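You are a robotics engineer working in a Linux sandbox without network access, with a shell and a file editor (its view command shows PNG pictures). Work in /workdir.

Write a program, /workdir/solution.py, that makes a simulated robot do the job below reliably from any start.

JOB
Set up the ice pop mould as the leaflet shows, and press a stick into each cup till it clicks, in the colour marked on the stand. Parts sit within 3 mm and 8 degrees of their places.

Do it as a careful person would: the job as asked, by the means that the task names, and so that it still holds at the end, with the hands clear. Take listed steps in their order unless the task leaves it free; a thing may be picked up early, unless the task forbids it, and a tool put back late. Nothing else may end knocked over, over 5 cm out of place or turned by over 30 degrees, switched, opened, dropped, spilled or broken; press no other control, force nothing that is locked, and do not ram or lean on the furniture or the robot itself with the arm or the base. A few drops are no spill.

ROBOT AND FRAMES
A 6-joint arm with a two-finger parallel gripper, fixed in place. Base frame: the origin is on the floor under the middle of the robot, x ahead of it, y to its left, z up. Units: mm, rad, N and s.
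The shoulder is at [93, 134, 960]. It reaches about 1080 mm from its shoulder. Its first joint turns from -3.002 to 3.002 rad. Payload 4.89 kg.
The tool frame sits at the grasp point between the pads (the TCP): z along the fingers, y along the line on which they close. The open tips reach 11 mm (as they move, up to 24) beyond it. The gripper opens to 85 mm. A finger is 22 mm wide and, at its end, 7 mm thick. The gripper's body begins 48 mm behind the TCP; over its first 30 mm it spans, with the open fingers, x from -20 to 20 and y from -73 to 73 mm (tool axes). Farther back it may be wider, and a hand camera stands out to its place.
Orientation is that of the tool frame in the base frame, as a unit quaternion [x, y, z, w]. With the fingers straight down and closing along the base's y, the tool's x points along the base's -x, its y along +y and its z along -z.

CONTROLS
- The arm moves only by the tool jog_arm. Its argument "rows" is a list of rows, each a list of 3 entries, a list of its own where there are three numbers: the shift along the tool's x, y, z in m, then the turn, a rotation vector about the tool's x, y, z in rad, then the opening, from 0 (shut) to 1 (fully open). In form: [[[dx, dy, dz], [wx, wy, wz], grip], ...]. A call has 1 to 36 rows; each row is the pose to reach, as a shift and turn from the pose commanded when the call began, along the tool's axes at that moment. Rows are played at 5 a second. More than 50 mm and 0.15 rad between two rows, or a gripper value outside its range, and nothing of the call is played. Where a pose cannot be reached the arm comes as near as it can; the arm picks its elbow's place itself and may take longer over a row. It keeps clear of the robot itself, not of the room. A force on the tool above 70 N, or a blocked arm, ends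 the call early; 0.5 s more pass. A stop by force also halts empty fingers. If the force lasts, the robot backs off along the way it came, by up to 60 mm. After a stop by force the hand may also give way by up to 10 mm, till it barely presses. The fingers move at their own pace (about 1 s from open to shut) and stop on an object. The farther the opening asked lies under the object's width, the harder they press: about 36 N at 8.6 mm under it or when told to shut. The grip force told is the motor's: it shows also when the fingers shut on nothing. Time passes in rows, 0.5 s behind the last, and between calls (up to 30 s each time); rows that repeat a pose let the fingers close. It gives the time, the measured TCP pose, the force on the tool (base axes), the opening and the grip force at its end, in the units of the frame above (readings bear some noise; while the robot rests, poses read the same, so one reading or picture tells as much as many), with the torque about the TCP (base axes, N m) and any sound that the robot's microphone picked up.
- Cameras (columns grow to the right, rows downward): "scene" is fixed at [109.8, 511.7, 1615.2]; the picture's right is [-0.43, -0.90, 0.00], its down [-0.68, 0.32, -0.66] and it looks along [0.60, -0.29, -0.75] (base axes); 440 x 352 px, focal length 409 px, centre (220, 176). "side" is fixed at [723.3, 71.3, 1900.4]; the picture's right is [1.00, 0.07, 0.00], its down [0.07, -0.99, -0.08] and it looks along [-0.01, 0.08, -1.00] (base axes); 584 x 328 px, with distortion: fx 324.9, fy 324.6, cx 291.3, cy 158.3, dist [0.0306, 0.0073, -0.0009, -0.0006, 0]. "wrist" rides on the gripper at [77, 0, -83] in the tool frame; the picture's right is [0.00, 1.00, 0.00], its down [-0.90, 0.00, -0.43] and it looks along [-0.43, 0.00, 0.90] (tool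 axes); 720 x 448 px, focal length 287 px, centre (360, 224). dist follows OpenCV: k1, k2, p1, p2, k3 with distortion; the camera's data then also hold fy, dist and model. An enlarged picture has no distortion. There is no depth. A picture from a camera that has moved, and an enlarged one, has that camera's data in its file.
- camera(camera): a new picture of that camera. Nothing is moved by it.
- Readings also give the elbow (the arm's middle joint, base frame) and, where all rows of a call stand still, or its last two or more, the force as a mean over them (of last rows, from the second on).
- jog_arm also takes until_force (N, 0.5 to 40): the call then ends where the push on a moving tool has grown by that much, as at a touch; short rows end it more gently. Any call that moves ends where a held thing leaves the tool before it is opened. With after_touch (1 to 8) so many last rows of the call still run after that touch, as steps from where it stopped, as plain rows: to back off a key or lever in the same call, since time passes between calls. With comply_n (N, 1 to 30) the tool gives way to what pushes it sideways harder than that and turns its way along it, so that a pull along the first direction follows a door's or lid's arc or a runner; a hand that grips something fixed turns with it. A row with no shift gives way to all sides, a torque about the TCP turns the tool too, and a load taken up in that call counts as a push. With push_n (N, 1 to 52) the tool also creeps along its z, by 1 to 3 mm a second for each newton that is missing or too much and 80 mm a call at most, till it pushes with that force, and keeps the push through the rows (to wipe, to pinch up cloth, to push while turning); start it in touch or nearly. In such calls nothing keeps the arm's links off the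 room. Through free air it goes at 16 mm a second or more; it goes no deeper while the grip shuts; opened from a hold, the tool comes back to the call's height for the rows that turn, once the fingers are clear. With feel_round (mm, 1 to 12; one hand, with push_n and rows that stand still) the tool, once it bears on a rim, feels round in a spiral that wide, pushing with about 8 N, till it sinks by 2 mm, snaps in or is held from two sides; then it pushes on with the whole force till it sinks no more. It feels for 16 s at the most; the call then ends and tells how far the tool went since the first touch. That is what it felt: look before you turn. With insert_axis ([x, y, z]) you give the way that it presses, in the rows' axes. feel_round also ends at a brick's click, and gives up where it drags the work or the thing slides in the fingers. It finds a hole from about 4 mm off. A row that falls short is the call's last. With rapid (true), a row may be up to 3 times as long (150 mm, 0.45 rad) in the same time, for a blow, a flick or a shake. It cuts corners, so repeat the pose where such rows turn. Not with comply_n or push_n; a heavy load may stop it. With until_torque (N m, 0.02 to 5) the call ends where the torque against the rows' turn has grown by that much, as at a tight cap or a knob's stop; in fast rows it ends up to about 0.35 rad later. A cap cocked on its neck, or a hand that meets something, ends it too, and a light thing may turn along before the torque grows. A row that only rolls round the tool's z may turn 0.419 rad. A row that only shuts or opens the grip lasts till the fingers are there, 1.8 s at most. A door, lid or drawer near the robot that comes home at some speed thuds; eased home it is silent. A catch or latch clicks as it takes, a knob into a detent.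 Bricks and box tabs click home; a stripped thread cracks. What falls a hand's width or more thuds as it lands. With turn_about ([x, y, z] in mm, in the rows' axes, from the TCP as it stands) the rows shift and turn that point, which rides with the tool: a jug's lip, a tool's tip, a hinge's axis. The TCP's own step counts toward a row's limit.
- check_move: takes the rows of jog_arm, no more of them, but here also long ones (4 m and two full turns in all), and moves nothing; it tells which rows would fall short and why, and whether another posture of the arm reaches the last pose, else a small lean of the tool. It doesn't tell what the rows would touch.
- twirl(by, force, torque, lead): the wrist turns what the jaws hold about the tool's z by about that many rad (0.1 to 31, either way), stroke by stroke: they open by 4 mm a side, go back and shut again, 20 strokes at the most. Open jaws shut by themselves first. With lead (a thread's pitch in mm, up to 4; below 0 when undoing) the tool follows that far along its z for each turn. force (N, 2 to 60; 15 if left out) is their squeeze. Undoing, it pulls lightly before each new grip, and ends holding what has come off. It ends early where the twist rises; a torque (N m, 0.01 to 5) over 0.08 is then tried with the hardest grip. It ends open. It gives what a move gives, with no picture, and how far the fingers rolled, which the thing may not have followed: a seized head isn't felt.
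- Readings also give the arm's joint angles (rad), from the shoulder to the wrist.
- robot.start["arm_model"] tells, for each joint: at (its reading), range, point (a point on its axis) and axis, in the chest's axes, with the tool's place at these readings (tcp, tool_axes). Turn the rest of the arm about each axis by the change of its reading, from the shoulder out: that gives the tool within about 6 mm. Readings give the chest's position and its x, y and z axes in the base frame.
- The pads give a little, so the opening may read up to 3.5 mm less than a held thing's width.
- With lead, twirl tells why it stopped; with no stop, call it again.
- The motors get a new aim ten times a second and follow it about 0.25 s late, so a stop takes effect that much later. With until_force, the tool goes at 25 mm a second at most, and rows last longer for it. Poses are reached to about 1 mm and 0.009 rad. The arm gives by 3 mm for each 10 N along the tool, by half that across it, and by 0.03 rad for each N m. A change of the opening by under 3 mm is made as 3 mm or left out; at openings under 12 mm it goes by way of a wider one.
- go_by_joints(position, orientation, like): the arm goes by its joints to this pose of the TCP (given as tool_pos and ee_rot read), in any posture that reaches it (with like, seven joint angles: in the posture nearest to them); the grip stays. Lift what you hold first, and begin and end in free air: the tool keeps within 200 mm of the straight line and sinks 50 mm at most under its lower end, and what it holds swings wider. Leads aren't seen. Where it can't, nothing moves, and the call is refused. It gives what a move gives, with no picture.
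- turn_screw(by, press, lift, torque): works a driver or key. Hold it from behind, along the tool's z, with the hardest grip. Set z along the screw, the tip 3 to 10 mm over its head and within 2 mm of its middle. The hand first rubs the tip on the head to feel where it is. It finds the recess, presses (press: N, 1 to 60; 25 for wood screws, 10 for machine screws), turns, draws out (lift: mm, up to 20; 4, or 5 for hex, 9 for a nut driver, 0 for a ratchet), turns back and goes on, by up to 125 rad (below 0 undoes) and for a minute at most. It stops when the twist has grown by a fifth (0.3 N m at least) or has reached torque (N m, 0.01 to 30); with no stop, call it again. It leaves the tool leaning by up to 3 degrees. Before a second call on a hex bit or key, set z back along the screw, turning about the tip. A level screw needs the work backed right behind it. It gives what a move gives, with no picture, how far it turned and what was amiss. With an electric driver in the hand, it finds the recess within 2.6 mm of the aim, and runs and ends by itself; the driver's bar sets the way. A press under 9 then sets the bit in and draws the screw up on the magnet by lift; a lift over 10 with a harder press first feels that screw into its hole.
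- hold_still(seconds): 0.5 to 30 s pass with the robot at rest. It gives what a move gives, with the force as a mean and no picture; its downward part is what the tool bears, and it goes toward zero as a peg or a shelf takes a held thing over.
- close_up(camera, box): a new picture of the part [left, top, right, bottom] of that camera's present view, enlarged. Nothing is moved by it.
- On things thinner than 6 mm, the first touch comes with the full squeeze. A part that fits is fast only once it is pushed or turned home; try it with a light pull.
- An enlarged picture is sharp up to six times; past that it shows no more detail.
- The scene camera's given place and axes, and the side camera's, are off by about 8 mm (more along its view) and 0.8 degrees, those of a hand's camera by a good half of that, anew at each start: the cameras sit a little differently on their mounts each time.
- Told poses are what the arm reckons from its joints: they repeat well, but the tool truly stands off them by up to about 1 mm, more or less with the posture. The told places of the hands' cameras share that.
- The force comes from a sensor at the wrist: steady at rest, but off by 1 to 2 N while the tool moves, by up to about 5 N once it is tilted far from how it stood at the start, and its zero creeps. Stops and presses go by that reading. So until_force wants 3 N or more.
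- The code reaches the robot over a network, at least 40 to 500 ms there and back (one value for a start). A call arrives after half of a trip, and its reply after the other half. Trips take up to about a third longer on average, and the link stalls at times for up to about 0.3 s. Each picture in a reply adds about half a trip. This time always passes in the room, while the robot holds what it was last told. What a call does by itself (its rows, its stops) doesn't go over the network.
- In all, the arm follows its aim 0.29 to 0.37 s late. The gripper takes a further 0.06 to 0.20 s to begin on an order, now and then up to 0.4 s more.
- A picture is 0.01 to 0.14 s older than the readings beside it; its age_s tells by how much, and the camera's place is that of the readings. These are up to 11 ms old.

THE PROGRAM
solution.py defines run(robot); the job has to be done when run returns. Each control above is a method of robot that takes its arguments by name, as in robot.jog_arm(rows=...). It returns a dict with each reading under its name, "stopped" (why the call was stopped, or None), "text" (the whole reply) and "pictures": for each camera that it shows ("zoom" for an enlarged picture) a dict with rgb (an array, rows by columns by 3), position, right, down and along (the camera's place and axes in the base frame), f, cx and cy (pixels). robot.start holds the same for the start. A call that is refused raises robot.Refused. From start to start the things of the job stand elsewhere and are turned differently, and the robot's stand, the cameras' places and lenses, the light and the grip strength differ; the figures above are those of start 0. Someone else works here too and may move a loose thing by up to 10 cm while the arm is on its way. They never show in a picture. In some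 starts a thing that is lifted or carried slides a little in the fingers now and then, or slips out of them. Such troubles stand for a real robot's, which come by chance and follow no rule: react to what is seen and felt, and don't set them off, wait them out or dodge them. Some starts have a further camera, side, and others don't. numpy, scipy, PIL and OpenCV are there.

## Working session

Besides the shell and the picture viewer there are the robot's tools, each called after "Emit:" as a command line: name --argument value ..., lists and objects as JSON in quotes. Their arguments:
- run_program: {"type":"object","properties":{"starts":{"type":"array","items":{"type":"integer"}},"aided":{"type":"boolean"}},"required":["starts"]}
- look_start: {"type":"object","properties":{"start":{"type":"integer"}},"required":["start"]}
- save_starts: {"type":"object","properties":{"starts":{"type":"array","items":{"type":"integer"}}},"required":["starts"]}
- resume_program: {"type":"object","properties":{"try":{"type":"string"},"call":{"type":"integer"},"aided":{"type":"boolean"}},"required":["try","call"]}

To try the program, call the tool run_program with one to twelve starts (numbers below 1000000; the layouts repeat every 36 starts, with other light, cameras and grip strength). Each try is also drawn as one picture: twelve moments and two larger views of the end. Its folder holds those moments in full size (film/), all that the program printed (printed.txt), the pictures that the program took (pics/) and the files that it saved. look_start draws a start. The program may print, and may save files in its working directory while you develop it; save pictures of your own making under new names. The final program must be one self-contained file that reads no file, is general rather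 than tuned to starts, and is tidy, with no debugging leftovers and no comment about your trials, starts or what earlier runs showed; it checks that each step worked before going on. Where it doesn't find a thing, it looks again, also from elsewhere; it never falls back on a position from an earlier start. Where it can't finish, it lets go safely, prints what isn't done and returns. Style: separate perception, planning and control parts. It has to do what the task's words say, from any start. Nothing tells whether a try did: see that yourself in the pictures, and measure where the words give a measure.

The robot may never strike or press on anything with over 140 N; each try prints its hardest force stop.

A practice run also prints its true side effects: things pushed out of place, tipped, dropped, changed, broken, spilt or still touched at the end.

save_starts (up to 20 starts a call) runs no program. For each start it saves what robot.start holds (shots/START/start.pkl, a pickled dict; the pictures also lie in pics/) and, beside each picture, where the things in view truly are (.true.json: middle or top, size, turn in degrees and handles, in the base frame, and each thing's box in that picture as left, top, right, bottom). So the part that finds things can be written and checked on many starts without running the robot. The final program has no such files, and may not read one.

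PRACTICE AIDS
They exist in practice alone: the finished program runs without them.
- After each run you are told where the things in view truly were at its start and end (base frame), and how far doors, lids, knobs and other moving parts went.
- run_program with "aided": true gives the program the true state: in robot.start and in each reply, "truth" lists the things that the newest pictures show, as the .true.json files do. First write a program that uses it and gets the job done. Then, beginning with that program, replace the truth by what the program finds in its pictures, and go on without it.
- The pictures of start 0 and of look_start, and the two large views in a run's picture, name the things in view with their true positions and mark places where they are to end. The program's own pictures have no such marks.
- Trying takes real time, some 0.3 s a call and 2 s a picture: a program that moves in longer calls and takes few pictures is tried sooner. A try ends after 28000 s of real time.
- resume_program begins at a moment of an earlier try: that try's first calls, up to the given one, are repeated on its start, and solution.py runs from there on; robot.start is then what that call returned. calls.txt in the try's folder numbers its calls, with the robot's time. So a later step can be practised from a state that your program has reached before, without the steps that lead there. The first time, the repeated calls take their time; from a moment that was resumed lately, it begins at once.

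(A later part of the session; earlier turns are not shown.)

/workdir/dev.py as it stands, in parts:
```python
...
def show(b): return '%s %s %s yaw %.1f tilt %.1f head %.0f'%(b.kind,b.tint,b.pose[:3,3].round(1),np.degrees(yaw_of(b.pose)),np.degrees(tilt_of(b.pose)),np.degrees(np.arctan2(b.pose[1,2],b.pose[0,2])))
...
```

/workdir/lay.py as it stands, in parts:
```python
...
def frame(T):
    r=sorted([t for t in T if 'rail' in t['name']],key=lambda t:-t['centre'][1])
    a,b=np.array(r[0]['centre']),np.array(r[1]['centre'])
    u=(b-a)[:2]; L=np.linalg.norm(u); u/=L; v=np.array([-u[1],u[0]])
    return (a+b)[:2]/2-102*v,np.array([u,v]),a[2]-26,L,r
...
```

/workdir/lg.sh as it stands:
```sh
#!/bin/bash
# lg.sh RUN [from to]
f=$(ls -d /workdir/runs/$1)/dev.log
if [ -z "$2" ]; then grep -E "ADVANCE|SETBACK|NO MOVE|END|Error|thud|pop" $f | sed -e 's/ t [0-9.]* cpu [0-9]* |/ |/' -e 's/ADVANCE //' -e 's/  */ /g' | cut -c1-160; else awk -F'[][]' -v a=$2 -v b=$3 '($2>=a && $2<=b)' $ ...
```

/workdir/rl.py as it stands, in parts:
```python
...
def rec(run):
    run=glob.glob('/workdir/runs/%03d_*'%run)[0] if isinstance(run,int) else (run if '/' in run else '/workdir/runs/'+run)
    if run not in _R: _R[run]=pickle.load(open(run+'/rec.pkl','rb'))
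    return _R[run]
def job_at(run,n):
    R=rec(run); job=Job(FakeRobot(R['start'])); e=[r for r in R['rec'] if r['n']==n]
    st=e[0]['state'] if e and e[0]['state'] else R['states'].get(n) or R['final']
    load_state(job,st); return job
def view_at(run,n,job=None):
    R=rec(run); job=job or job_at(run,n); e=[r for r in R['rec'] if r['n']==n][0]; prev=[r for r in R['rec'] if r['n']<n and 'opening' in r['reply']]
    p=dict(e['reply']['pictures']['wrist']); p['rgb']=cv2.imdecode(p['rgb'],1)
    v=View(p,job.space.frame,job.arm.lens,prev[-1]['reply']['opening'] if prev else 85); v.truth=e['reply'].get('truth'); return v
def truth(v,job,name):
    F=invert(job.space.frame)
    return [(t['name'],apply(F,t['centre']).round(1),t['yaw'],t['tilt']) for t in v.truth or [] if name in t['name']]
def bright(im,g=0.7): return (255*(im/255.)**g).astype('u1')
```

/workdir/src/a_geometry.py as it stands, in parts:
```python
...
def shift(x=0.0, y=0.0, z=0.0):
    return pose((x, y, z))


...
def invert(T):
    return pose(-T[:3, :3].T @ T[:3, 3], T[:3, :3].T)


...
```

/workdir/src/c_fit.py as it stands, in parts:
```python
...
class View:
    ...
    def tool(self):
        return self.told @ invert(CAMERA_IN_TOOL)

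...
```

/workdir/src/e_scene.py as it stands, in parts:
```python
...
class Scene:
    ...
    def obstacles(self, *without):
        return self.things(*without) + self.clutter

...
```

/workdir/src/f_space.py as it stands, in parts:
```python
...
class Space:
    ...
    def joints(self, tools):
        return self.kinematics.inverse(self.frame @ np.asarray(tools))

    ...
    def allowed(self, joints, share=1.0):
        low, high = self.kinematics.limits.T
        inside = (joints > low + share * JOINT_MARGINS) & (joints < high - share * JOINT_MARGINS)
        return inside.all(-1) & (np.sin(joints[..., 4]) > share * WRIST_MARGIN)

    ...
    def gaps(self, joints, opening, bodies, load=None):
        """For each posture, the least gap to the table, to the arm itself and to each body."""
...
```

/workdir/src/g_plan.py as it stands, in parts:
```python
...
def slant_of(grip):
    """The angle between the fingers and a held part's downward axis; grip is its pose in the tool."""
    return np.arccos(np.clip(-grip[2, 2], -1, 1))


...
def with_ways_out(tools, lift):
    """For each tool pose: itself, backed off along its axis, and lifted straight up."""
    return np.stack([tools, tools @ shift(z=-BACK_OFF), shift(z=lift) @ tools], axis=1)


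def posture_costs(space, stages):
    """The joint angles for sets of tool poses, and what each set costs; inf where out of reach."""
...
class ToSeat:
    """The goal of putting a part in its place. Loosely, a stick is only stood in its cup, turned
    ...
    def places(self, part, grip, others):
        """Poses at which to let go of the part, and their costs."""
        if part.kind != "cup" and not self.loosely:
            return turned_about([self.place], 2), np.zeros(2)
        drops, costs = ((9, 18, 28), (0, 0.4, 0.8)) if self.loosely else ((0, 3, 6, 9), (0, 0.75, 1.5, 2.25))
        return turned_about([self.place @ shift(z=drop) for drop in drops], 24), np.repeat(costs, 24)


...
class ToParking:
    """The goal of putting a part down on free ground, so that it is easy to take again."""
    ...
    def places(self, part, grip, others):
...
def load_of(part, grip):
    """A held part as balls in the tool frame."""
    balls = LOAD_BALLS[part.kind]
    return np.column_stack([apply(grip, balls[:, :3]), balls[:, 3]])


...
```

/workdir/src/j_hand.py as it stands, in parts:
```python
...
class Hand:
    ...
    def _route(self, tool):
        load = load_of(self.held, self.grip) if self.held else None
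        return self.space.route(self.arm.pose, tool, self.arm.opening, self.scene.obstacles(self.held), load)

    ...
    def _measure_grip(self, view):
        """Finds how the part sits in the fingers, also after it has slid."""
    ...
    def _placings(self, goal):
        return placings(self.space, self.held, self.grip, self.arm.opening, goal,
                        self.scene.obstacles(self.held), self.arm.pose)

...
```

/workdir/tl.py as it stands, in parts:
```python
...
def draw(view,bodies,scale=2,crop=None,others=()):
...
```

```bash
cd /workdir && ls runs | tail -20; for s in 7 9 12 14 19; do echo == $s; ./lg.sh 019_start$s; done
```

```text
009_start30
010_start0
011_start0
012_start0
013_start0
014_start0
015_start0
016_start0
017_start0
018_start1
018_start2
018_start3
019_start12
019_start14
019_start19
019_start2
019_start7
019_start9
020_start2
021_start7
== 7
[19] back rail | stick green [415.4 143.1 19.9] yaw -41.7 tilt 105.0 head -175 -> ToParking disc cost 7.8+1.7 w 4 slant 78 lean 46/29
[34] SETBACK the stick is not seen where it was put
[50] back rail | rail blue [-225.9 101.6 26. ] yaw -0.0 tilt 0.3 head -121 -> ToSeat cost 0.4+0.5 w 44 slant 0 lean 0/0
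[76] front rail | rail blue [225.1 101.7 26.3] yaw 0.0 tilt 0.3 head -109 -> ToSeat cost 4.7+1.8 w 44 slant 21 lean 21/22
[92] back left cup | cup white [ -48.7 -117.4 0.6] yaw -116.2 tilt 0.8 head 133 -> ToSeat cost 0.4+2.0 w 39 slant 0 lean 1/0
[108] back middle cup | cup white [-275.5 -109. 0.3] yaw -46.7 tilt 0.3 head 132 -> ToSeat cost 0.4+2.1 w 39 slant 0 lean 0/0
[124] back right cup | cup white [-315.5 -27.7 9.2] yaw 93.4 tilt 0.2 head 159 -> ToSeat cost 0.4+2.1 w 39 slant 0 lean 0/0
[140] front left cup | cup white [-367.7 28.4 0.3] yaw 145.5 tilt 0.2 head 132 -> ToSeat cost 0.4+2.0 w 39 slant 0 lean 0/0
[156] front middle cup | cup white [-393.6 -83. -0. ] yaw 92.1 tilt 0.4 head 117 -> ToSeat cost 0.4+2.0 w 39 slant 0 lean 0/0
[172] front right cup | cup white [ 99.1 177.7 0.7] yaw 39.4 tilt 0.2 head -150 -> ToSeat cost 0.7+2.5 w 39 slant 10 lean 10/10
[203] back left stick | stick red [ 353.2 -111.7 20. ] yaw 145.7 tilt 106.6 head -31 -> ToSeat cost 5.3+3.1 w 17 slant 75 lean 35/75
[222] back left stick | stick red [-55.1 32.3 107.8] yaw -0.3 tilt 0.6 head -108 -> ToSeat in place cost 0.3+0.5 w 12 slant 0 lean 1/0
[234] back middle stick | stick yellow [175.1 25.4 77.1] yaw -179.3 tilt 0.9 head -108 -> ToSeat cost 0.4+0.5 w 12 slant 0 lean 1/0
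[252] back right stick | stick green [265.3 -0.1 75.8] yaw 156.5 tilt 2.6 head -90 -> ToSeat cost 0.4+1.1 w 12 slant 8 lean 7/7
[270] front left stick | stick red [ 234. -123.1 19.3] yaw -3.1 tilt 107.0 head -7 -> ToSeat cost 5.8+3.1 w 17 slant 75 lean 35/75
[289] front middle stick | stick yellow [ 147.5 -141.4 20.4] yaw 137.5 tilt 105.1 head -80 -> ToSeat cost 2.8+2.4 w 16 slant 45 lean 60/45
[308] front right stick | stick green [-48.2 193.4 19.1] yaw 138.1 tilt 109.0 head -138 -> ToSeat cost 5.6+2.4 w 24 slant 67 lean 41/67
[314] SETBACK the fingers met something on the way to a stick
[331] front right stick | stick green [-47.9 193.1 19.5] yaw 137.1 tilt 109.9 head -138 -> ToSeat cost 6.6+2.4 w 24 slant 67 lean 42/68
[338] SETBACK the fingers met something on the way to a stick
[354] back left stick | stick red [-54.1 32.9 106. ] yaw -5.1 tilt 0.6 head 139 -> ToSeat in place cost 0.3+0.5 w 12 slant 0 lean 1/0
[366] back left stick | stick red [-54.9 33.6 105. ] yaw -5.2 tilt 0.4 head 32 -> ToSeat in place cost 0.4+0.5 w 12 slant 0 lean 0/0
[378] back left stick | stick red [-55.2 33.4 104.1] yaw -5.5 tilt 0.3 head 28 -> ToSeat in place cost 0.4+0.5 w 12 slant 0 lean 0/0
[390] back left stick | stick red [-54.4 33.6 104.5] yaw -4.9 tilt 0.3 head 71 -> ToSeat in place cost 0.4+0.5 w 12 slant 0 lean 0/0
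[402] back left stick | stick red [-54.7 33.8 104.4] yaw -4.9 tilt 0.2 head 62 -> ToSeat in place cost 0.4+0.5 w 12 slant 0 lean 0/0
[414] back left stick | stick red [-54.9 33.4 104.3] yaw -5.1 tilt 0.4 head 57 -> ToSeat in place cost 0.4+0.5 w 12 slant 0 lean 0/0
[426] front right stick | stick green [-48. 192.8 19.8] yaw 135.8 tilt 109.3 head -138 -> ToSeat cost 5.6+2.4 w 24 slant 67 lean 42/68
[433] SETBACK the fingers met something on the way to a stick
[446] NO MOVE
[446] NO MOVE
[446] NO MOVE
[446] END cpu 134
== 9
[19] back rail | rail blue [-225.6 101.5 26.2] yaw 0.1 tilt 0.1 head 82 -> ToSeat cost 0.4+0.5 w 44 slant 0 lean 0/0
[35] front rail | rail blue [225. 101.7 26.2] yaw 0.0 tilt 0.2 head 97 -> ToSeat cost 5.8+2.5 w 44 slant 31 lean 31/31
[51] back left cup | cup white [-184.7 -130.9 0. ] yaw -179.5 tilt 0.2 head 21 -> ToSeat cost 0.4+2.1 w 39 slant 0 lean 0/0
[67] back middle cup | cup white [-255.5 -28.6 9.2] yaw 0.3 tilt 0.1 head -132 -> ToSeat cost 0.4+2.1 w 39 slant 0 lean 0/0
[83] back right cup | cup white [-320.6 -90.8 0.2] yaw 17.0 tilt 0.0 head 145 -> ToSeat cost 0.4+2.2 w 39 slant 0 lean 0/0
[99] front left cup | cup white [-380. 67.5 0.3] yaw 77.6 tilt 0.2 head -47 -> ToSeat cost 0.4+2.0 w 39 slant 0 lean 0/0
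[115] front middle cup | cup white [-404.8 -75.8 -0.2] yaw -67.2 tilt 0.1 head -59 -> ToSeat cost 0.4+2.1 w 39 slant 0 lean 0/0
[131] front right cup | cup white [-81.7 164.9 0.5] yaw -28.5 tilt 0.2 head -45 -> ToSeat cost 0.5+2.0 w 39 slant 0 lean 0/0
[140] jog 15 {} t 367.1 [-13.2 69.4 260.1] F [-0.4 0.1 -0.7] op 34.8 ff 0.1 heard: thud / stopped in row 8: the held thing left the tool
[140] SETBACK the move was cut short
[155] front right cup | cup white [-58.9 177.3 12.6] yaw -101.7 tilt 84.8 head -9 -> ToParking cost 1.6+0.5 w 29 slant 90 lean 5/5
[171] front right cup | cup white [-439.8 25.7 12.8] yaw -151.7 tilt 85.3 head -59 -> ToSeat cost 2.1+3.6 w 39 slant 30 lean 55/30
[202] back left stick | stick red [ 363.7 -113.3 19.3] yaw 29.2 tilt 106.7 head 34 -> ToParking stem cost 3.0+0.9 w 6 slant 127 lean 25/21
[218] back left stick | stick red [-437.9 -56.9 17.5] yaw -59.4 tilt 106.6 head -60 -> ToSeat cost 3.3+2.2 w 12 slant 60 lean 47/60
[238] back middle stick | stick yellow [ 16.8 -124.3 19.6] yaw 173.8 tilt 106.6 head 1 -> ToSeat loosely cost 5.3+2.9 w 16 slant 75 lean 35/75
[256] back middle stick | stick yellow [ 0.4 33.4 117.6] yaw 89.4 tilt 1.1 head -77 -> ToSeat in place cost 0.1+1.2 w 12 slant 0 lean 1/0
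[270] back right stick | stick green [154.7 176.5 20. ] yaw 12.9 tilt 107.0 head -171 -> ToSeat loosely cost 6.8+2.9 w 17 slant 75 lean 35/75
[273] SETBACK the stick is turned another way
[273] back right stick | stick green [155.3 175.3 17.7] yaw -55.0 tilt 105.5 head -171 -> ToSeat loosely cost 5.8+2.9 w 20 slant 75 lean 30/75
[276] SETBACK the stick is turned another way
[276] back right stick | stick green [155.3 176.2 16.9] yaw 6.5 tilt 104.9 head -171 -> ToSeat loosely cost 4.5+2.9 w 12 slant 75 lean 30/75
[290] SETBACK the stick cannot be put down as it is held
[290] SETBACK the stick cannot be put down as it is held
[311] back right stick | stick green [158.3 178. 20.1] yaw 11.4 tilt 108.3 head -171 -> ToSeat loosely cost 7.6+2.9 w 17 slant 75 lean 36/75
[315] SETBACK the stick is turned another way
[315] back right stick | stick green [159.6 177. 17.8] yaw -54.6 tilt 105.3 head -171 -> ToSeat loosely cost 5.9+2.9 w 20 slant 75 lean 30/75
[318] SETBACK the stick is turned another way
[318] back right stick | stick green [159.5 178.1 16.8] yaw 4.0 tilt 105.2 head -171 -> ToSeat loosely cost 5.0+2.9 w 12 slant 75 lean 30/75
 if len(_REC) > MAXCALLS or _SB[0] > MAXSETBACKS: raise KeyboardInterrupt('development limit')
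[319] END cpu 167
== 12
[19] back rail | stick green [375.5 91.2 19. ] yaw 120.3 tilt 107.5 head 105 -> ToParking stem cost 9.0+2.9 w 10 slant 153 lean 59/46
[34] SETBACK the stick is not seen where it was put
[50] back rail | rail blue [-225.6 101.3 26.8] yaw 0.0 tilt 0.1 head -51 -> ToSeat cost 0.4+0.5 w 44 slant 0 lean 0/0
[66] front rail | rail blue [225.1 101.5 26.2] yaw 0.1 tilt 0.3 head -103 -> ToSeat cost 5.3+1.9 w 44 slant 21 lean 21/22
[92] back left cup | cup white [-118.5 -143.5 1. ] yaw -120.7 tilt 0.7 head 130 -> ToSeat cost 0.4+2.0 w 39 slant 0 lean 1/0
[108] back middle cup | cup white [-248.9 -82. 1.1] yaw -32.5 tilt 0.3 head 133 -> ToSeat cost 0.4+2.1 w 39 slant 0 lean 0/0
[124] back right cup | cup white [-289.9 -11.8 10.3] yaw -141.7 tilt 0.2 head 150 -> ToSeat cost 0.4+2.1 w 39 slant 0 lean 0/0
[140] front left cup | cup white [-371.2 17.8 1.5] yaw 171.3 tilt 0.3 head 85 -> ToSeat cost 0.4+2.0 w 39 slant 0 lean 0/0
[156] front middle cup | cup white [-377.1 -98.8 1.6] yaw 177.3 tilt 0.1 head -59 -> ToSeat cost 0.4+2.1 w 39 slant 0 lean 0/0
[172] front right cup | cup white [ 4.2 183.1 0.9] yaw 164.7 tilt 0.3 head 147 -> ToSeat cost 0.6+2.5 w 39 slant 10 lean 10/10
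[203] back left stick | stick red [305.3 25.8 76.6] yaw 179.5 tilt 1.9 head -27 -> ToSeat cost 1.3+1.3 w 12 slant 23 lean 21/23
[211] SETBACK the stick cannot be put down as it is held
[211] SETBACK the stick cannot be put down as it is held
[232] back left stick | stick red [304.9 25.6 77.6] yaw -177.7 tilt 1.4 head 31 -> ToSeat cost 1.3+1.3 w 12 slant 22 lean 21/23
[250] back middle stick | stick yellow [ 51.2 -139.6 20.8] yaw 70.8 tilt 107.0 head -92 -> ToSeat cost 3.7+2.0 w 14 slant 45 lean 62/45
[268] back middle stick | stick yellow [ 1.8 32.1 106.8] yaw -3.1 tilt 2.9 head -38 -> ToSeat in place cost 0.3+0.5 w 12 slant 0 lean 3/0
[280] back right stick | stick green [-442.4 110.5 19.5] yaw 128.2 tilt 110.0 head -149 -> ToParking cost 1.3+0.5 w 24 slant 112 lean 3/6
[283] SETBACK the stick is turned another way
[283] back right stick | stick green [-440.3 111.2 17.1] yaw 115.9 tilt 111.3 head -148 -> ToParking cost 1.4+0.5 w 24 slant 112 lean 1/6
[303] back right stick | stick green [-439.3 24.1 17.2] yaw -36.6 tilt 110.8 head -121 -> ToSeat cost 4.7+3.2 w 24 slant 75 lean 36/75
[311] SETBACK the stick cannot be put down as it is held
[337] back right stick | stick green [-441.3 24. 19.1] yaw 157.8 tilt 110.5 head -121 -> ToSeat cost 4.3+2.3 w 24 slant 60 lean 50/60
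[341] SETBACK the stick is turned another way
[341] back right stick | stick green [-439.5 25. 17.1] yaw 144.6 tilt 111.3 head -120 -> ToSeat cost 4.8+3.2 w 24 slant 75 lean 36/75
[349] SETBACK the stick cannot be put down as it is held
 if len(_REC) > MAXCALLS or _SB[0] > MAXSETBACKS: raise KeyboardInterrupt('development limit')
[350] END cpu 114
== 14
[19] back rail | stick green [368.5 4.2 19.9] yaw -99.6 tilt 107.5 head -94 -> ToParking disc cost 7.7+2.3 w 4 slant 78 lean 30/29
[35] back rail | rail blue [-225.7 101.4 26.6] yaw 0.1 tilt 0.3 head -61 -> ToSeat cost 0.7+0.5 w 44 slant 0 lean 0/0
[51] front rail | rail blue [225.1 101.7 26. ] yaw 0.0 tilt 0.7 head -94 -> ToSeat cost 6.6+3.2 w 44 slant 41 lean 41/41
[59] SETBACK the rail is not seen in the fingers
[59] SETBACK the rail cannot be put down as it is held
[80] front rail | rail blue [223.2 99.9 26.3] yaw -5.0 tilt 0.2 head -121 -> ToSeat cost 6.0+3.2 w 44 slant 30 lean 30/30
[96] back left cup | cup white [ -70.4 -139.3 1.2] yaw -42.1 tilt 0.7 head 141 -> ToSeat cost 0.4+2.1 w 39 slant 0 lean 1/0
[112] back middle cup | cup white [-247.3 36.1 10. ] yaw 2.8 tilt 0.2 head 54 -> ToSeat cost 0.4+2.1 w 39 slant 0 lean 0/0
[128] back right cup | cup white [-380.1 -25.5 1.4] yaw 77.3 tilt 0.5 head 85 -> ToSeat cost 0.4+2.2 w 39 slant 0 lean 0/0
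[144] front left cup | cup white [-406.2 40.6 1.4] yaw 1.5 tilt 0.3 head 80 -> ToSeat cost 0.4+2.0 w 39 slant 0 lean 0/0
[160] front middle cup | cup white [ 19. 166.3 0.8] yaw -41.4 tilt 0.3 head 161 -> ToSeat cost 0.8+2.6 w 39 slant 10 lean 10/10
[176] front right cup | cup white [-324.6 -69.3 13.6] yaw 169.3 tilt 84.9 head -100 -> ToSeat cost 2.0+3.7 w 39 slant 30 lean 55/30
[178] SETBACK the move was cut short
[193] front right cup | cup white [-324.4 -69.4 14.1] yaw 169.2 tilt 85.1 head -100 -> ToSeat cost 2.0+3.7 w 39 slant 30 lean 55/30
[195] SETBACK the move was cut short
[210] front right cup | cup white [-323.9 -69.2 14.6] yaw 168.9 tilt 85.7 head -100 -> ToSeat cost 2.1+3.7 w 39 slant 30 lean 56/30
[212] SETBACK the move was cut short
[227] front right cup | cup white [-324.4 -69.3 14.1] yaw 169.1 tilt 85.2 head -100 -> ToSeat cost 2.0+3.7 w 39 slant 30 lean 55/30
[229] SETBACK the move was cut short
[244] front right cup | cup white [-324.2 -69.4 14.4] yaw 169.1 tilt 85.5 head -100 -> ToSeat cost 2.0+3.7 w 39 slant 30 lean 56/30
[246] SETBACK the move was cut short
 if len(_REC) > MAXCALLS or _SB[0] > MAXSETBACKS: raise KeyboardInterrupt('development limit')
[247] END cpu 101
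== 19
[19] back rail | rail blue [-225.7 101.5 26.2] yaw 0.1 tilt 0.2 head -82 -> ToSeat cost 0.4+0.5 w 44 slant 0 lean 0/0
[35] front rail | rail blue [225. 101.7 25.9] yaw 0.0 tilt 0.2 head -86 -> ToSeat cost 6.4+3.6 w 44 slant 41 lean 41/41
[43] SETBACK the rail is not seen in the fingers
[43] SETBACK the rail cannot be put down as it is held
[64] front rail | rail blue [221.9 100.2 25.7] yaw 174.7 tilt 0.1 head -6 -> ToSeat cost 5.7+3.2 w 44 slant 30 lean 30/30
[72] SETBACK the rail cannot be put down as it is held
[72] SETBACK the rail cannot be put down as it is held
[93] front rail | rail blue [220.3 99.4 26.1] yaw 173.6 tilt 0.1 head 25 -> ToSeat cost 4.6+4.5 w 44 slant 40 lean 40/40
[101] SETBACK the rail cannot be put down as it is held
[101] SETBACK the rail cannot be put down as it is held
[122] front rail | rail blue [218.6 99.3 26.2] yaw 171.2 tilt 0.2 head -17 -> ToSeat cost 5.0+3.3 w 44 slant 20 lean 20/20
[144] back left cup | cup white [-152.4 -10.8 9.8] yaw -6.1 tilt 0.2 head 113 -> ToSeat cost 0.4+2.0 w 39 slant 0 lean 0/0
[160] back middle cup | cup white [ -80.4 -112.8 1.1] yaw 35.5 tilt 0.1 head 113 -> ToSeat cost 0.4+2.1 w 39 slant 0 lean 0/0
[176] back right cup | cup white [-301.7 -9.5 9.8] yaw 142.6 tilt 0.1 head -22 -> ToSeat cost 0.4+2.2 w 39 slant 0 lean 0/0
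[192] front left cup | cup white [-401.7 -54.7 0.9] yaw -83.4 tilt 0.1 head 32 -> ToSeat cost 0.4+2.0 w 39 slant 0 lean 0/0
[208] front middle cup | cup white [-233.7 -134.7 0.9] yaw -36.1 tilt 0.1 head 61 -> ToSeat cost 0.4+2.1 w 39 slant 0 lean 0/0
[224] front right cup | cup white [-306. -67.9 13.5] yaw -3.2 tilt 85.3 head -92 -> ToSeat cost 2.0+3.6 w 39 slant 30 lean 55/30
[226] SETBACK the move was cut short
 if len(_REC) > MAXCALLS or _SB[0] > MAXSETBACKS: raise KeyboardInterrupt('development limit')
[227] END cpu 91
```

```bash
cd /workdir && ./lg.sh 019_start12 203 216; echo; ./lg.sh 019_start12 303 312; echo; ./lg.sh 019_start9 276 291; echo; ./lg.sh 019_start19 35 44;  ./lg.sh 019_start19 64 73; ./lg.sh 019_start19 93 102; ./lg.sh 019_start19 122 143
```

```text
[203] mould True [-0.2 0.2 9.9] yaw -0.14
[203] SURVEY 7 views; marks ['red', 'yellow', 'green'] seated 8 loose 6 board [-0. 0.1] yaw 0.0
[203] ADVANCE back left stick cpu 84 | stick red [305.3 25.8 76.6] yaw 179.5 tilt 1.9 head -27 -> ToSeat cost 1.3+1.3 w 12 slant 23 lean 21/23
[204] jog 3 {} [ 4.4 -53.1 316.4] F [-0.7 1. 0.3] op 26.0 ff 0.0 
[206] confirm True stick red [305.3 25.7 77.2] yaw 179.1 tilt 0.4 head 58 moved [ 0. 0.1 0.7 1.2 1.6 -0.4] edges 0.89/100 share 0.99/0.79
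[208] jog 6 { 5.0} [301.7 25.8 109.1] F [ 0.3 -0.3 -0.1] op 26.0 ff 0.1 
[209] jog 3 {} [301.6 25.7 109.3] F [ 0.3 -0.4 0.6] op 12.0 ff 38.2 
[210] jog 9 { 10.0} [301.4 25.3 178.9] F [ 0.4 -0.7 -0.6] op 12.0 ff 38.0 
[211] confirm True stick red [304.5 25.2 152.7] yaw 179.2 tilt 7.3 head -8 moved [ 1. 0.5 5.9 -0. -7. 0.1] edges 0.88/47 share 0.95/0.62
[211] SETBACK the stick cannot be put down as it is held
[211] SETBACK the stick cannot be put down as it is held
[213] jog 8 { 5.0} [301.6 25. 109.8] F [ 0.4 -0.4 0.3] op 12.0 ff 37.9 
[214] jog 3 {} [301.6 25. 109.9] F [ 0.4 -0.3 0. ] op 20.8 ff 0.1 
[215] jog 8 { 10.0} [283.5 24.8 156.3] F [-0.1 -0.5 0. ] op 20.8 ff 0.0 

[303] ADVANCE back right stick cpu 104 | stick green [-439.3 24.1 17.2] yaw -36.6 tilt 110.8 head -121 -> ToSeat cost 4.7+3.2 w 24 slant 75 lean 36/75
[304] jog 3 {} [-450.8 7.4 189.1] F [-0.8 0.7 0.2] op 38.0 ff 0.0 
[306] confirm True stick green [-440.3 24.2 17.4] yaw -33.7 tilt 109.6 head -121 moved [-0.8 0.6 0.3 -1.3 -0. -8. ] edges 0.86/152 share 0.99/1.00
[308] jog 6 { 5.0} [-455.7 -2.7 28. ] F [ 0.8 -0.8 0. ] op 38.0 ff 0.0 
[309] jog 3 {} [-455.7 -2.7 28. ] F [ 0.8 -1. 0.1] op 23.9 ff 37.8 
[310] jog 7 { 10.0} [-455.8 -3.1 67.7] F [ 0.6 -0.6 -0.4] op 23.9 ff 38.0 
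[311] confirm True stick green [-440.6 24.4 58.1] yaw 152.3 tilt 110.2 head -121 moved [ -0.5 0.8 0. 0.7 -0.9 164.4] edges 0.90/138 share 0.71/1.00
[311] SETBACK the stick cannot be put down as it is held

[276] confirm True stick green [155.3 176.2 16.9] yaw 6.5 tilt 104.9 head -171 moved [ 0.3 -1.1 0. -0.1 -0.6 -28.1] edges 0.93/155 share 0.99/1.00
[276] SETBACK the stick is turned another way
[276] ADVANCE back right stick cpu 147 | stick green [155.3 176.2 16.9] yaw 6.5 tilt 104.9 head -171 -> ToSeat loosely cost 4.5+2.9 w 12 slant 75 lean 30/75
[277] jog 3 {} [102.1 167.3 71.6] F [ 0.4 -0.1 1.3] op 25.9 ff 0.0 
[279] confirm True stick green [155.3 176.4 17.1] yaw 10.5 tilt 105.0 head -171 moved [-0.1 -0.1 -0. 0. 0. -1. ] edges 0.94/155 share 0.99/1.00
[281] jog 6 { 5.0} [126.8 171.7 28.8] F [ 0.4 -0.3 1.5] op 25.9 ff 0.2 
[282] jog 3 {} [126.8 171.7 28.7] F [ 0.6 -0.3 1.7] op 12.0 ff 33.4 
[283] jog 7 { 10.0} [126.8 171.5 68.3] F [ 0.6 -0.4 0. ] op 12.0 ff 33.0 
[284] confirm True stick green [154.9 176.3 59.8] yaw 10.7 tilt 106.1 head -171 moved [-2.8 -0.2 -0.3 0. 1.2 -0.5] edges 0.96/135 share 0.88/0.83
[286] confirm True stick green [ 56.6 22.4 183.2] yaw 89.8 tilt 1.1 head 82 moved [-9.4 0.2 -2.8 -0.2 1.1 -0.2] edges 0.62/139 share 0.59/0.88
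[286] mould True [-0. -0.7 8.6] yaw -0.00
[286] follow [ 0.2 -0.4 8.7]
[288] confirm True stick green [ 57.1 35.6 186.5] yaw 89.8 tilt 2.5 head 86 moved [ 4.3 0. 1. -0. 2.7 -0.1] edges 0.62/138 share 0.58/0.86
[288] mould True [ 0.6 -1.3 8.6] yaw 0.36
[288] follow [ 0.4 -0.9 8.7]
[290] confirm True stick green [ 57.5 31.6 186.4] yaw 75.3 tilt 0.2 head 30 moved [ 0.5 -0. 0. 0.2 0.4 0. ] edges 0.60/113 share 0.69/0.83
[290] mould True [-0.6 0.9 8.2] yaw -0.83
[290] follow [-0.1 0. 8.4]
[290] SETBACK the stick cannot be put down as it is held
[290] SETBACK the stick cannot be put down as it is held

[35] ADVANCE front rail cpu 38 | rail blue [225. 101.7 25.9] yaw 0.0 tilt 0.2 head -86 -> ToSeat cost 6.4+3.6 w 44 slant 41 lean 41/41
[36] jog 3 {} [ -0.7 32.4 189.7] F [ 0.2 0.4 -0.6] op 52.7 ff 0.1 
[38] confirm True rail blue [224.7 101.9 26.6] yaw 0.0 tilt 0.2 head -59 moved [-0.3 0.2 0.6 -0.1 0.1 0. ] edges 0.97/254 share 0.98/1.00
[40] jog 6 { 5.0} [191.2 103.6 38.2] F [ 2. -0.3 1.8] op 52.7 ff 0.0 
[41] jog 3 {} [191.1 103.8 38.9] F [ 2.4 -0.6 2.5] op 44.5 ff 41.9 
[42] jog 7 { 10.0} [191.2 103.8 77.4] F [ 2.2 -0.6 0.6] op 44.5 ff 41.8 
[43] confirm False rail blue [224.9 102.3 65.3] yaw 0.3 tilt 0.4 head 16 moved [0. 0. 0. 0. 0. 0.] edges 0.34/195 share 0.76/0.77
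[43] confirm False rail blue [231.2 99.3 53.9] yaw 0.2 tilt 4.2 head 20 moved [0. 0. 0. 0. 0. 0.] edges 0.22/233 share 0.91/0.73
[43] SETBACK the rail is not seen in the fingers
[43] SETBACK the rail cannot be put down as it is held
[64] mould True [-0.2 0.2 9.3] yaw -0.01
[64] confirm False rail blue [224.7 101.9 26.6] yaw 0.0 tilt 0.2 head -59 moved [0. 0. 0. 0. 0. 0.] edges 0.45/1528 share 0.79/5.00
[64] SURVEY 7 views; marks ['red', 'yellow', 'green'] seated 1 loose 13 board [-0.3 0. ] yaw -0.0
[64] ADVANCE front rail cpu 51 | rail blue [221.9 100.2 25.7] yaw 174.7 tilt 0.1 head -6 -> ToSeat cost 5.7+3.2 w 44 slant 30 lean 30/30
[65] jog 3 {} [-18. -8.1 323. ] F [-0.2 -0.1 -0.7] op 53.7 ff 0.0 
[67] confirm True rail blue [222. 100.2 26.7] yaw 174.7 tilt 0.2 head 40 moved [-0.1 -0. 1.1 0.1 -0. 0. ] edges 0.95/235 share 0.98/1.00
[69] jog 6 { 5.0} [188.9 104.1 41.6] F [ 1.8 -0.8 1.8] op 53.7 ff 0.1 
[70] jog 3 {} [189.5 103.5 42. ] F [ 1.3 -0.4 1. ] op 44.5 ff 41.4 
[71] jog 7 { 10.0} [189.4 104.1 81.5] F [ 1.7 -0.4 0.1] op 44.5 ff 41.3 
[72] confirm True rail blue [222.4 99.8 66.5] yaw 174.1 tilt 1.1 head 65 moved [-0.4 0.4 0.3 1. 0.1 -0.8] edges 0.96/154 share 0.98/0.73
[72] SETBACK the rail cannot be put down as it is held
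[72] SETBACK the rail cannot be put down as it is held
[93] mould True [-0.1 0.2 9.3] yaw 0.01
[93] SURVEY 7 views; marks ['red', 'yellow', 'green'] seated 1 loose 13 board [-0.1 0.1] yaw -0.1
[93] ADVANCE front rail cpu 62 | rail blue [220.3 99.4 26.1] yaw 173.6 tilt 0.1 head 25 -> ToSeat cost 4.6+4.5 w 44 slant 40 lean 40/40
[94] jog 3 {} [ 4. -52.7 316.8] F [-1.1 -0.1 -0.6] op 53.0 ff 0.0 
[96] confirm True rail blue [220.1 99.5 26.7] yaw 173.5 tilt 0.1 head -23 moved [ 0.2 -0.1 0.7 -0.1 -0.1 -0. ] edges 0.97/254 share 0.98/1.00
[98] jog 6 { 5.0} [187.3 104.1 36.9] F [ 2.1 -0.6 1.7] op 53.0 ff 0.0 
[99] jog 3 {} [187.3 103.9 37.3] F [ 2. -0.7 1.9] op 44.5 ff 42.4 
[100] jog 7 { 10.0} [187.5 103.7 77.4] F [ 1.9 -0.9 0.4] op 44.5 ff 41.2 
[101] confirm True rail blue [219.9 98.8 66.8] yaw 171.7 tilt 0.8 head 71 moved [-0.2 0.9 -0. 0.9 -0. -2.2] edges 0.96/195 share 0.98/0.77
[101] SETBACK the rail cannot be put down as it is held
[101] SETBACK the rail cannot be put down as it is held
[122] mould True [-0.1 0.2 9.5] yaw -0.01
[122] SURVEY 7 views; marks ['red', 'yellow', 'green'] seated 1 loose 13 board [-0. -0.1] yaw 0.0
[122] ADVANCE front rail cpu 69 | rail blue [218.6 99.3 26.2] yaw 171.2 tilt 0.2 head -17 -> ToSeat cost 5.0+3.3 w 44 slant 20 lean 20/20
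[123] jog 3 {} [ 18.1 -4.8 318.7] F [-1.3 0. -0.9] op 58.5 ff 0.1 
[125] confirm True rail blue [219.1 99.2 26.9] yaw 171.1 tilt 0.4 head 84 moved [-0.6 0. 0.7 0.4 0.2 -0.1] edges 0.93/186 share 0.98/0.77
[127] jog 6 { 5.0} [159.5 108.1 43.9] F [ 1.2 -0.8 1.3] op 58.5 ff 0.1 
[128] jog 3 {} [159.4 108.2 44.1] F [ 0.9 -0.8 1.7] op 43.9 ff 36.9 
[129] jog 7 { 10.0} [159.4 108. 83.9] F [ 1.4 -0.3 -0.7] op 43.9 ff 36.8 
[130] confirm True rail blue [219.1 99.1 66.2] yaw 171.2 tilt 0.2 head 33 moved [-0.1 -0.3 -0.8 -0.2 -0.5 0.3] edges 0.96/162 share 0.98/0.68
[132] confirm True rail blue [ -0.5 -31.6 109.9] yaw 0.0 tilt 4.0 head 175 moved [ 0.3 -0.2 -4.6 -0.1 -4.1 -0.1] edges 0.95/168 share 0.98/0.77
[132] mould True [0.1 0.7 9.6] yaw -0.08
[132] follow [-0.1 0.2 9.5]
[134] confirm True rail blue [ -0.7 -31.7 113.9] yaw -180.0 tilt 0.3 head 49 moved [-0.2 0.5 -0. 0.1 -0. -0.1] edges 0.92/169 share 0.98/0.77
[134] mould True [1. 0.9 9. ] yaw -0.08
[134] follow [-0.1 0.2 9.5]
[136] confirm True rail blue [ -0.2 -31.7 111. ] yaw 0.1 tilt 2.6 head 178 moved [ 0.2 -0.4 -3. 0.1 -2.6 0.1] edges 0.94/172 share 0.98/0.77
[136] mould True [0.2 0.7 9.4] yaw -0.08
[136] follow [-0.1 0.2 9.5]
[138] confirm True rail blue [ -0.8 -31.7 114.1] yaw 179.7 tilt 0.4 head 44 moved [-0.2 0.3 -0.2 -0.1 -0.1 -0. ] edges 0.93/173 share 0.98/0.77
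[138] mould True [0.8 1.2 9.3] yaw -0.06
[138] follow [-0.1 0.2 9.5]
[138] hover: tool [-63.8 -31.5 106.2] part [ -0. -31.6 88.5] lean 27 grip [48.8 -0. 44.7] slant 27.1 off [ 0.7 0.2 0.1 0.3 0.2 -0.1]
[140] jog 8 { 5.0} [-62.9 -32.3 106.6] F [ 3.3 -0.6 5.4] op 43.9 ff 36.6 
[141] jog 3 {} [-62.9 -32.4 106.6] F [ 1.9 -0.2 1.7] op 52.7 ff 0.0 
[142] jog 8 { 10.0} [-85.7 -32.6 149.2] F [ 1.8 -0.4 0.7] op 52.7 ff 0.1 
[143] confirm True rail blue [ -0.5 -31.9 88.6] yaw -179.7 tilt 0.4 head 84 moved [0.5 0.3 1.6 0.3 0. 0.3] edges 0.95/189 share 0.98/0.77
[143] SEATED front rail
```

```bash
cd /workdir && cat > t1.py <<'E'
exec(open('rl.py').read())
def why(run,n,goalf):
    job=job_at(run,n); h=job.hand; v=view_at(run,n,job); job.arm.reply=[r for r in rec(run)['rec'] if r['n']<n and 'opening' in r['reply']][-1]['reply']
    job.arm.error=invert(job.arm.aim)@job.space.frame@v.tool
    part=h.held; print(run,n,show(part.at(v.tool@h.grip)), 'slant',np.degrees(slant_of(h.grip)))
    h.grip_doubt=np.r_[8-6.5*Y,0.02+0.28*Y] if part.kind=='stick' else FREE
    h._measure_grip(v); print(' measured',show(part),'slant',np.degrees(slant_of(h.grip))); print(' truth',truth(v,job,part.tint+' stick' if part.kind=='stick' else 'rail'), part.middle)
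    for goal in goalf(job):
        poses,costs=goal.places(part,h.grip,job.scene.obstacles(part)); 
        if not len(poses): print('no places'); continue
        tools=poses@invert(h.grip); joints,post=posture_costs(job.space,with_ways_out(tools,goal.lift))
        print('  ',type(goal).__name__,goal.loosely,'n',len(poses),'posture ok',np.isfinite(post).sum(),'placings',len(h._placings(goal)), 'routes',[h._route(shift(z=goal.lift)@p.tool) is not None for p in h._placings(goal)[:4]])
        if len(poses)==2:
            print(np.degrees(joints).round(0).reshape(2,-1), job.space.allowed(joints)); 
            obs=job.scene.obstacles(part); ok=np.isfinite(joints[:,0]).all(1)
            print([b.kind for b in obs]); print(job.space.gaps(joints[ok,0],job.arm.opening+9,obs).round(1))
    g=job.space.gaps(job.space.joints(job.arm.pose),job.arm.opening,job.scene.obstacles(part),load_of(part,h.grip)); print('  now gaps',g.round(1), np.degrees(job.space.joints(job.arm.pose)).round(0), job.space.allowed(job.space.joints(job.arm.pose)))
S=lambda name,**k:(lambda job:[ToSeat([s for s in job.scene.seats if s.name==name][0],job.scene.stand,**k),ToParking(job.scene,job.space.shoulder)])
why('019_start12',211,S('back left stick'))
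why('019_start12',311,S('back right stick'))
why('019_start9',290,S('back right stick',loosely=True))
why('019_start19',72,S('front rail'))
why('019_start19',101,S('front rail'))
print(np.degrees(job_at('019_start19',72).space.kinematics.limits))
E
python3 t1.py
```

```text
019_start12 211 stick red [305.5  25.7 146.8] yaw 179 tilt 0.8 head -76 slant 20.94784265967894
 measured stick red [304.5  25.2 152.7] yaw 179 tilt 7.3 head -8 slant 27.936283992875676
 truth [] [303.04  25.4  141.21]
   ToSeat False n 2 posture ok 2 placings 0 routes []
[[  -7.   47.   62.   86.   73.   35.   -8.   48.   54.   79.   74.   34.   -7.   44.   56.   78.   73.   35.]
 [   7.   35.   96.  149.  112. -132.    8.   30.   96.  143.  112. -130.    7.   29.   92.  140.  112. -132.]] [[ True  True  True]
 [ True  True  True]]
['board', 'stand', 'label', 'rail', 'rail', 'cup', 'cup', 'cup', 'cup', 'cup', 'cup', 'stick', 'stick', 'stick', 'stick', 'stick', 'clutter']
[[40.  40.  40.  32.4 40.  11.9 26.9 -0.1 27.  40.  21.4 35.6 40.  40.  40.  40.  40.  40.  32.9]
 [40.  40.  40.  35.1 40.  11.9 27.5 -0.1 24.8 40.  22.3 37.5 40.  40.  40.  40.  40.  40.  30. ]]
   ToParking False n 120 posture ok 35 placings 0 routes []
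  now gaps [[40.  40.  20.2 40.  40.  40.  40.  40.  40.  40.  40.  40.  40.  40.  40.  40.  40.  40.  28.2]] [[ -14.   67.   24.  109.  100. -149.]] [ True]
019_start12 311 stick green [-440.    24.3   57.4] yaw -34 tilt 109.6 head -121 slant 73.75755758476
 measured stick green [-440.4   24.3   57.7] yaw -33 tilt 109.9 head -121 slant 74.06276808104573
 truth [] [-434.88   33.71   61.66]
   ToSeat False n 2 posture ok 1 placings 1 routes [True]
[[  4.  nan  nan  nan 123. 170.   5.  nan  nan  nan 121. 170.   4.  nan  nan  nan 123. 170.]
 [-24.  55.  99. 213.  32. -27. -29.  51. 106. 211.  29. -31. -24.  47. 100. 206.  32. -27.]] [[False False False]
 [ True  True  True]]
['board', 'stand', 'label', 'rail', 'rail', 'cup', 'cup', 'cup', 'cup', 'cup', 'cup', 'stick', 'stick', 'stick', 'stick', 'stick', 'clutter']
[[40.  40.  40.  23.9 22.9 21.3 21.6 40.  15.6  9.4 35.8 12.8  9.6 40.  11.8 40.  40.  40.  25.4]]
   ToParking False n 120 posture ok 111 placings 87 routes [True, True, True, True]
  now gaps [[36.2 40.  40.  40.  40.  40.  40.  40.  40.  40.  40.  40.  40.  40.  40.  40.  40.  40.  25.2]] [[  35.   31.  133.  198.  102. -163.]] [ True]
019_start9 290 stick green [ 57.4  31.1 186.4] yaw 75 tilt 0.2 head -122 slant 79.99306569498715
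 measured stick green [ 57.5  31.6 186.4] yaw 75 tilt 0.2 head 30 slant 80.34544082266977
 truth [] [ 57.49  31.63 174.79]
   ToSeat True n 72 posture ok 0 placings 0 routes []
   ToParking False n 120 posture ok 113 placings 0 routes []
  now gaps [[40.  40.  40.  40.  40.  31.8 38.8 40.  39.8 19.8 40.  30.3 32.  40.  37.8 40.  40.  40.  30.1]] [[-25.  53.  91. 217.  36. -14.]] [ True]
019_start19 72 rail blue [222.1 100.2  66.2] yaw 175 tilt 0.5 head -3 slant 30.242974917200094
 measured rail blue [222.4  99.8  66.5] yaw 174 tilt 1.1 head 65 slant 29.98968684643648
 truth [('blue rail', array([ 1.4, 32.3, 88.4]), -45.0, 0), ('blue rail', array([222.7,  99.5,  66.4]), -51.0, 0)] [222.44  99.83  66.51]
   ToSeat False n 2 posture ok 2 placings 0 routes []
[[  -8.   56.   50.   83.   70.   34.   -9.   57.   41.   75.   71.   33.   -8.   55.   48.   80.   70.   34.]
 [  11.   40.   91.  147.  116. -127.   13.   36.   91.  141.  117. -125.   11.   38.   90.  144.  116. -127.]] [[ True  True  True]
 [ True  True  True]]
['board', 'stand', 'label', 'rail', 'stick', 'stick', 'stick', 'stick', 'stick', 'stick', 'cup', 'cup', 'cup', 'cup', 'cup', 'cup', 'clutter']
[[40.  40.  40.  31.9 30.9  0.6 40.  40.  40.  40.  40.  40.  40.  40.  40.  40.  40.  40.  23.3]
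 [40.  40.  40.  34.4 33.4 -0.4 40.  40.  40.  40.  40.  40.  40.  40.  35.7 40.  40.  40.  40. ]]
no places
  now gaps [[40.  40.  19.8 25.8 40.  36.9 37.6 40.  40.  40.  40.  21.6 40.  40.  40.  40.  40.  40.  24.9]] [[   5.   82.   11.  107.  116. -128.]] [ True]
019_start19 101 rail blue [219.9  99.7  66.8] yaw 174 tilt 0.2 head -39 slant 40.234249302748516
 measured rail blue [219.9  98.8  66.8] yaw 172 tilt 0.8 head 71 slant 40.19336637457637
 truth [('blue rail', array([ 1.4, 32.3, 88.4]), -45.0, 0), ('blue rail', array([221.3,  98. ,  66.4]), -53.0, 1)] [219.93  98.8   66.76]
   ToSeat False n 2 posture ok 2 placings 0 routes []
[[  -9.   63.   38.   68.   66.   28.  -10.   68.   22.   56.   67.   27.   -9.   62.   36.   65.   66.   28.]
 [  13.   43.   94.  159.  125. -129.   16.   38.   95.  153.  125. -126.   13.   40.   94.  156.  125. -129.]] [[ True  True  True]
 [ True  True  True]]
['board', 'stand', 'label', 'rail', 'stick', 'stick', 'stick', 'stick', 'stick', 'stick', 'cup', 'cup', 'cup', 'cup', 'cup', 'cup', 'clutter']
[[40.  40.  40.  18.8 26.8  0.  40.  40.  40.  40.  40.  40.  40.  40.  40.  40.  40.  40.  37.6]
 [40.  40.  40.  18.8 29.2 -0.8 40.  40.  40.  40.  40.  40.  40.  40.  27.6 40.  25.6 40.  34.7]]
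no places
  now gaps [[40.  40.  14.6 27.6 40.  28.2 35.1 40.  40.  40.  40.  19.8 40.  40.  40.  40.  40.  40.  30.4]] [[   7.   79.   23.  122.  125. -127.]] [ True]
[[-170.  170.]
 [ -95.  112.]
 [   2.  164.]
 [ -66.  273.]
 [-170.  170.]
 [-175.  175.]]
```

```bash
cd /workdir && cat > t2.py <<'E'
exec(open('rl.py').read())
ims=[]
for run,n in (('019_start9',284),('019_start9',286),('019_start9',288),('019_start12',211)):
    job=job_at(run,n); h=job.hand; v=view_at(run,n,job); part=h.held
    h.grip_doubt=np.r_[8-6.5*Y,0.02+0.28*Y]; before=part.at(v.tool@h.grip)
    h._measure_grip(v); print(n,show(before),'|',show(part),part.middle, truth(v,job,part.tint))
    ims.append(bright(draw(v,[part],scale=2,crop=(part.middle,130))))
cv2.imwrite('v/a.png',np.vstack([np.hstack(ims[:2]),np.hstack(ims[2:])]))
E
python3 t2.py
```

```text
284 stick green [155.3 176.2  57. ] yaw 9 tilt 104.9 head -171 | stick green [154.9 176.3  59.8] yaw 11 tilt 106.1 head -171 [165.88 178.01  62.99] [('green pop stick', array([164.3, 178.4,  62.4]), 142.0, 107), ('green pop stick', array([ 241.2, -121.3,   22.4]), 75.0, 107)]
286 stick green [ 56.8  31.7 186. ] yaw 90 tilt 0.4 head -1 | stick green [ 56.6  22.4 183.2] yaw 90 tilt 1.1 head 82 [ 56.59  22.14 171.56] [('green pop stick', array([ 55.6,  34. , 169.4]), -134.0, 1), ('green pop stick', array([ 241.2, -121.3,   22.4]), 75.0, 107)]
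288 stick green [ 57.1  31.3 185.5] yaw 90 tilt 0.2 head -44 | stick green [ 57.1  35.6 186.5] yaw 90 tilt 2.5 head 86 [ 57.02  35.08 174.89] [('green pop stick', array([ 55.6,  42.5, 171.4]), -134.0, 3), ('green pop stick', array([ 241.2, -121.3,   22.4]), 75.0, 107)]
211 stick red [305.5  25.7 146.8] yaw 179 tilt 0.8 head -76 | stick red [304.5  25.2 152.7] yaw 179 tilt 7.3 head -8 [303.04  25.4  141.21] [('red pop stick', array([215.8, -97.6,  23.7]), -28.0, 107), ('red pop stick', array([305.5,  24.8, 134.7]), -46.0, 0)]
```

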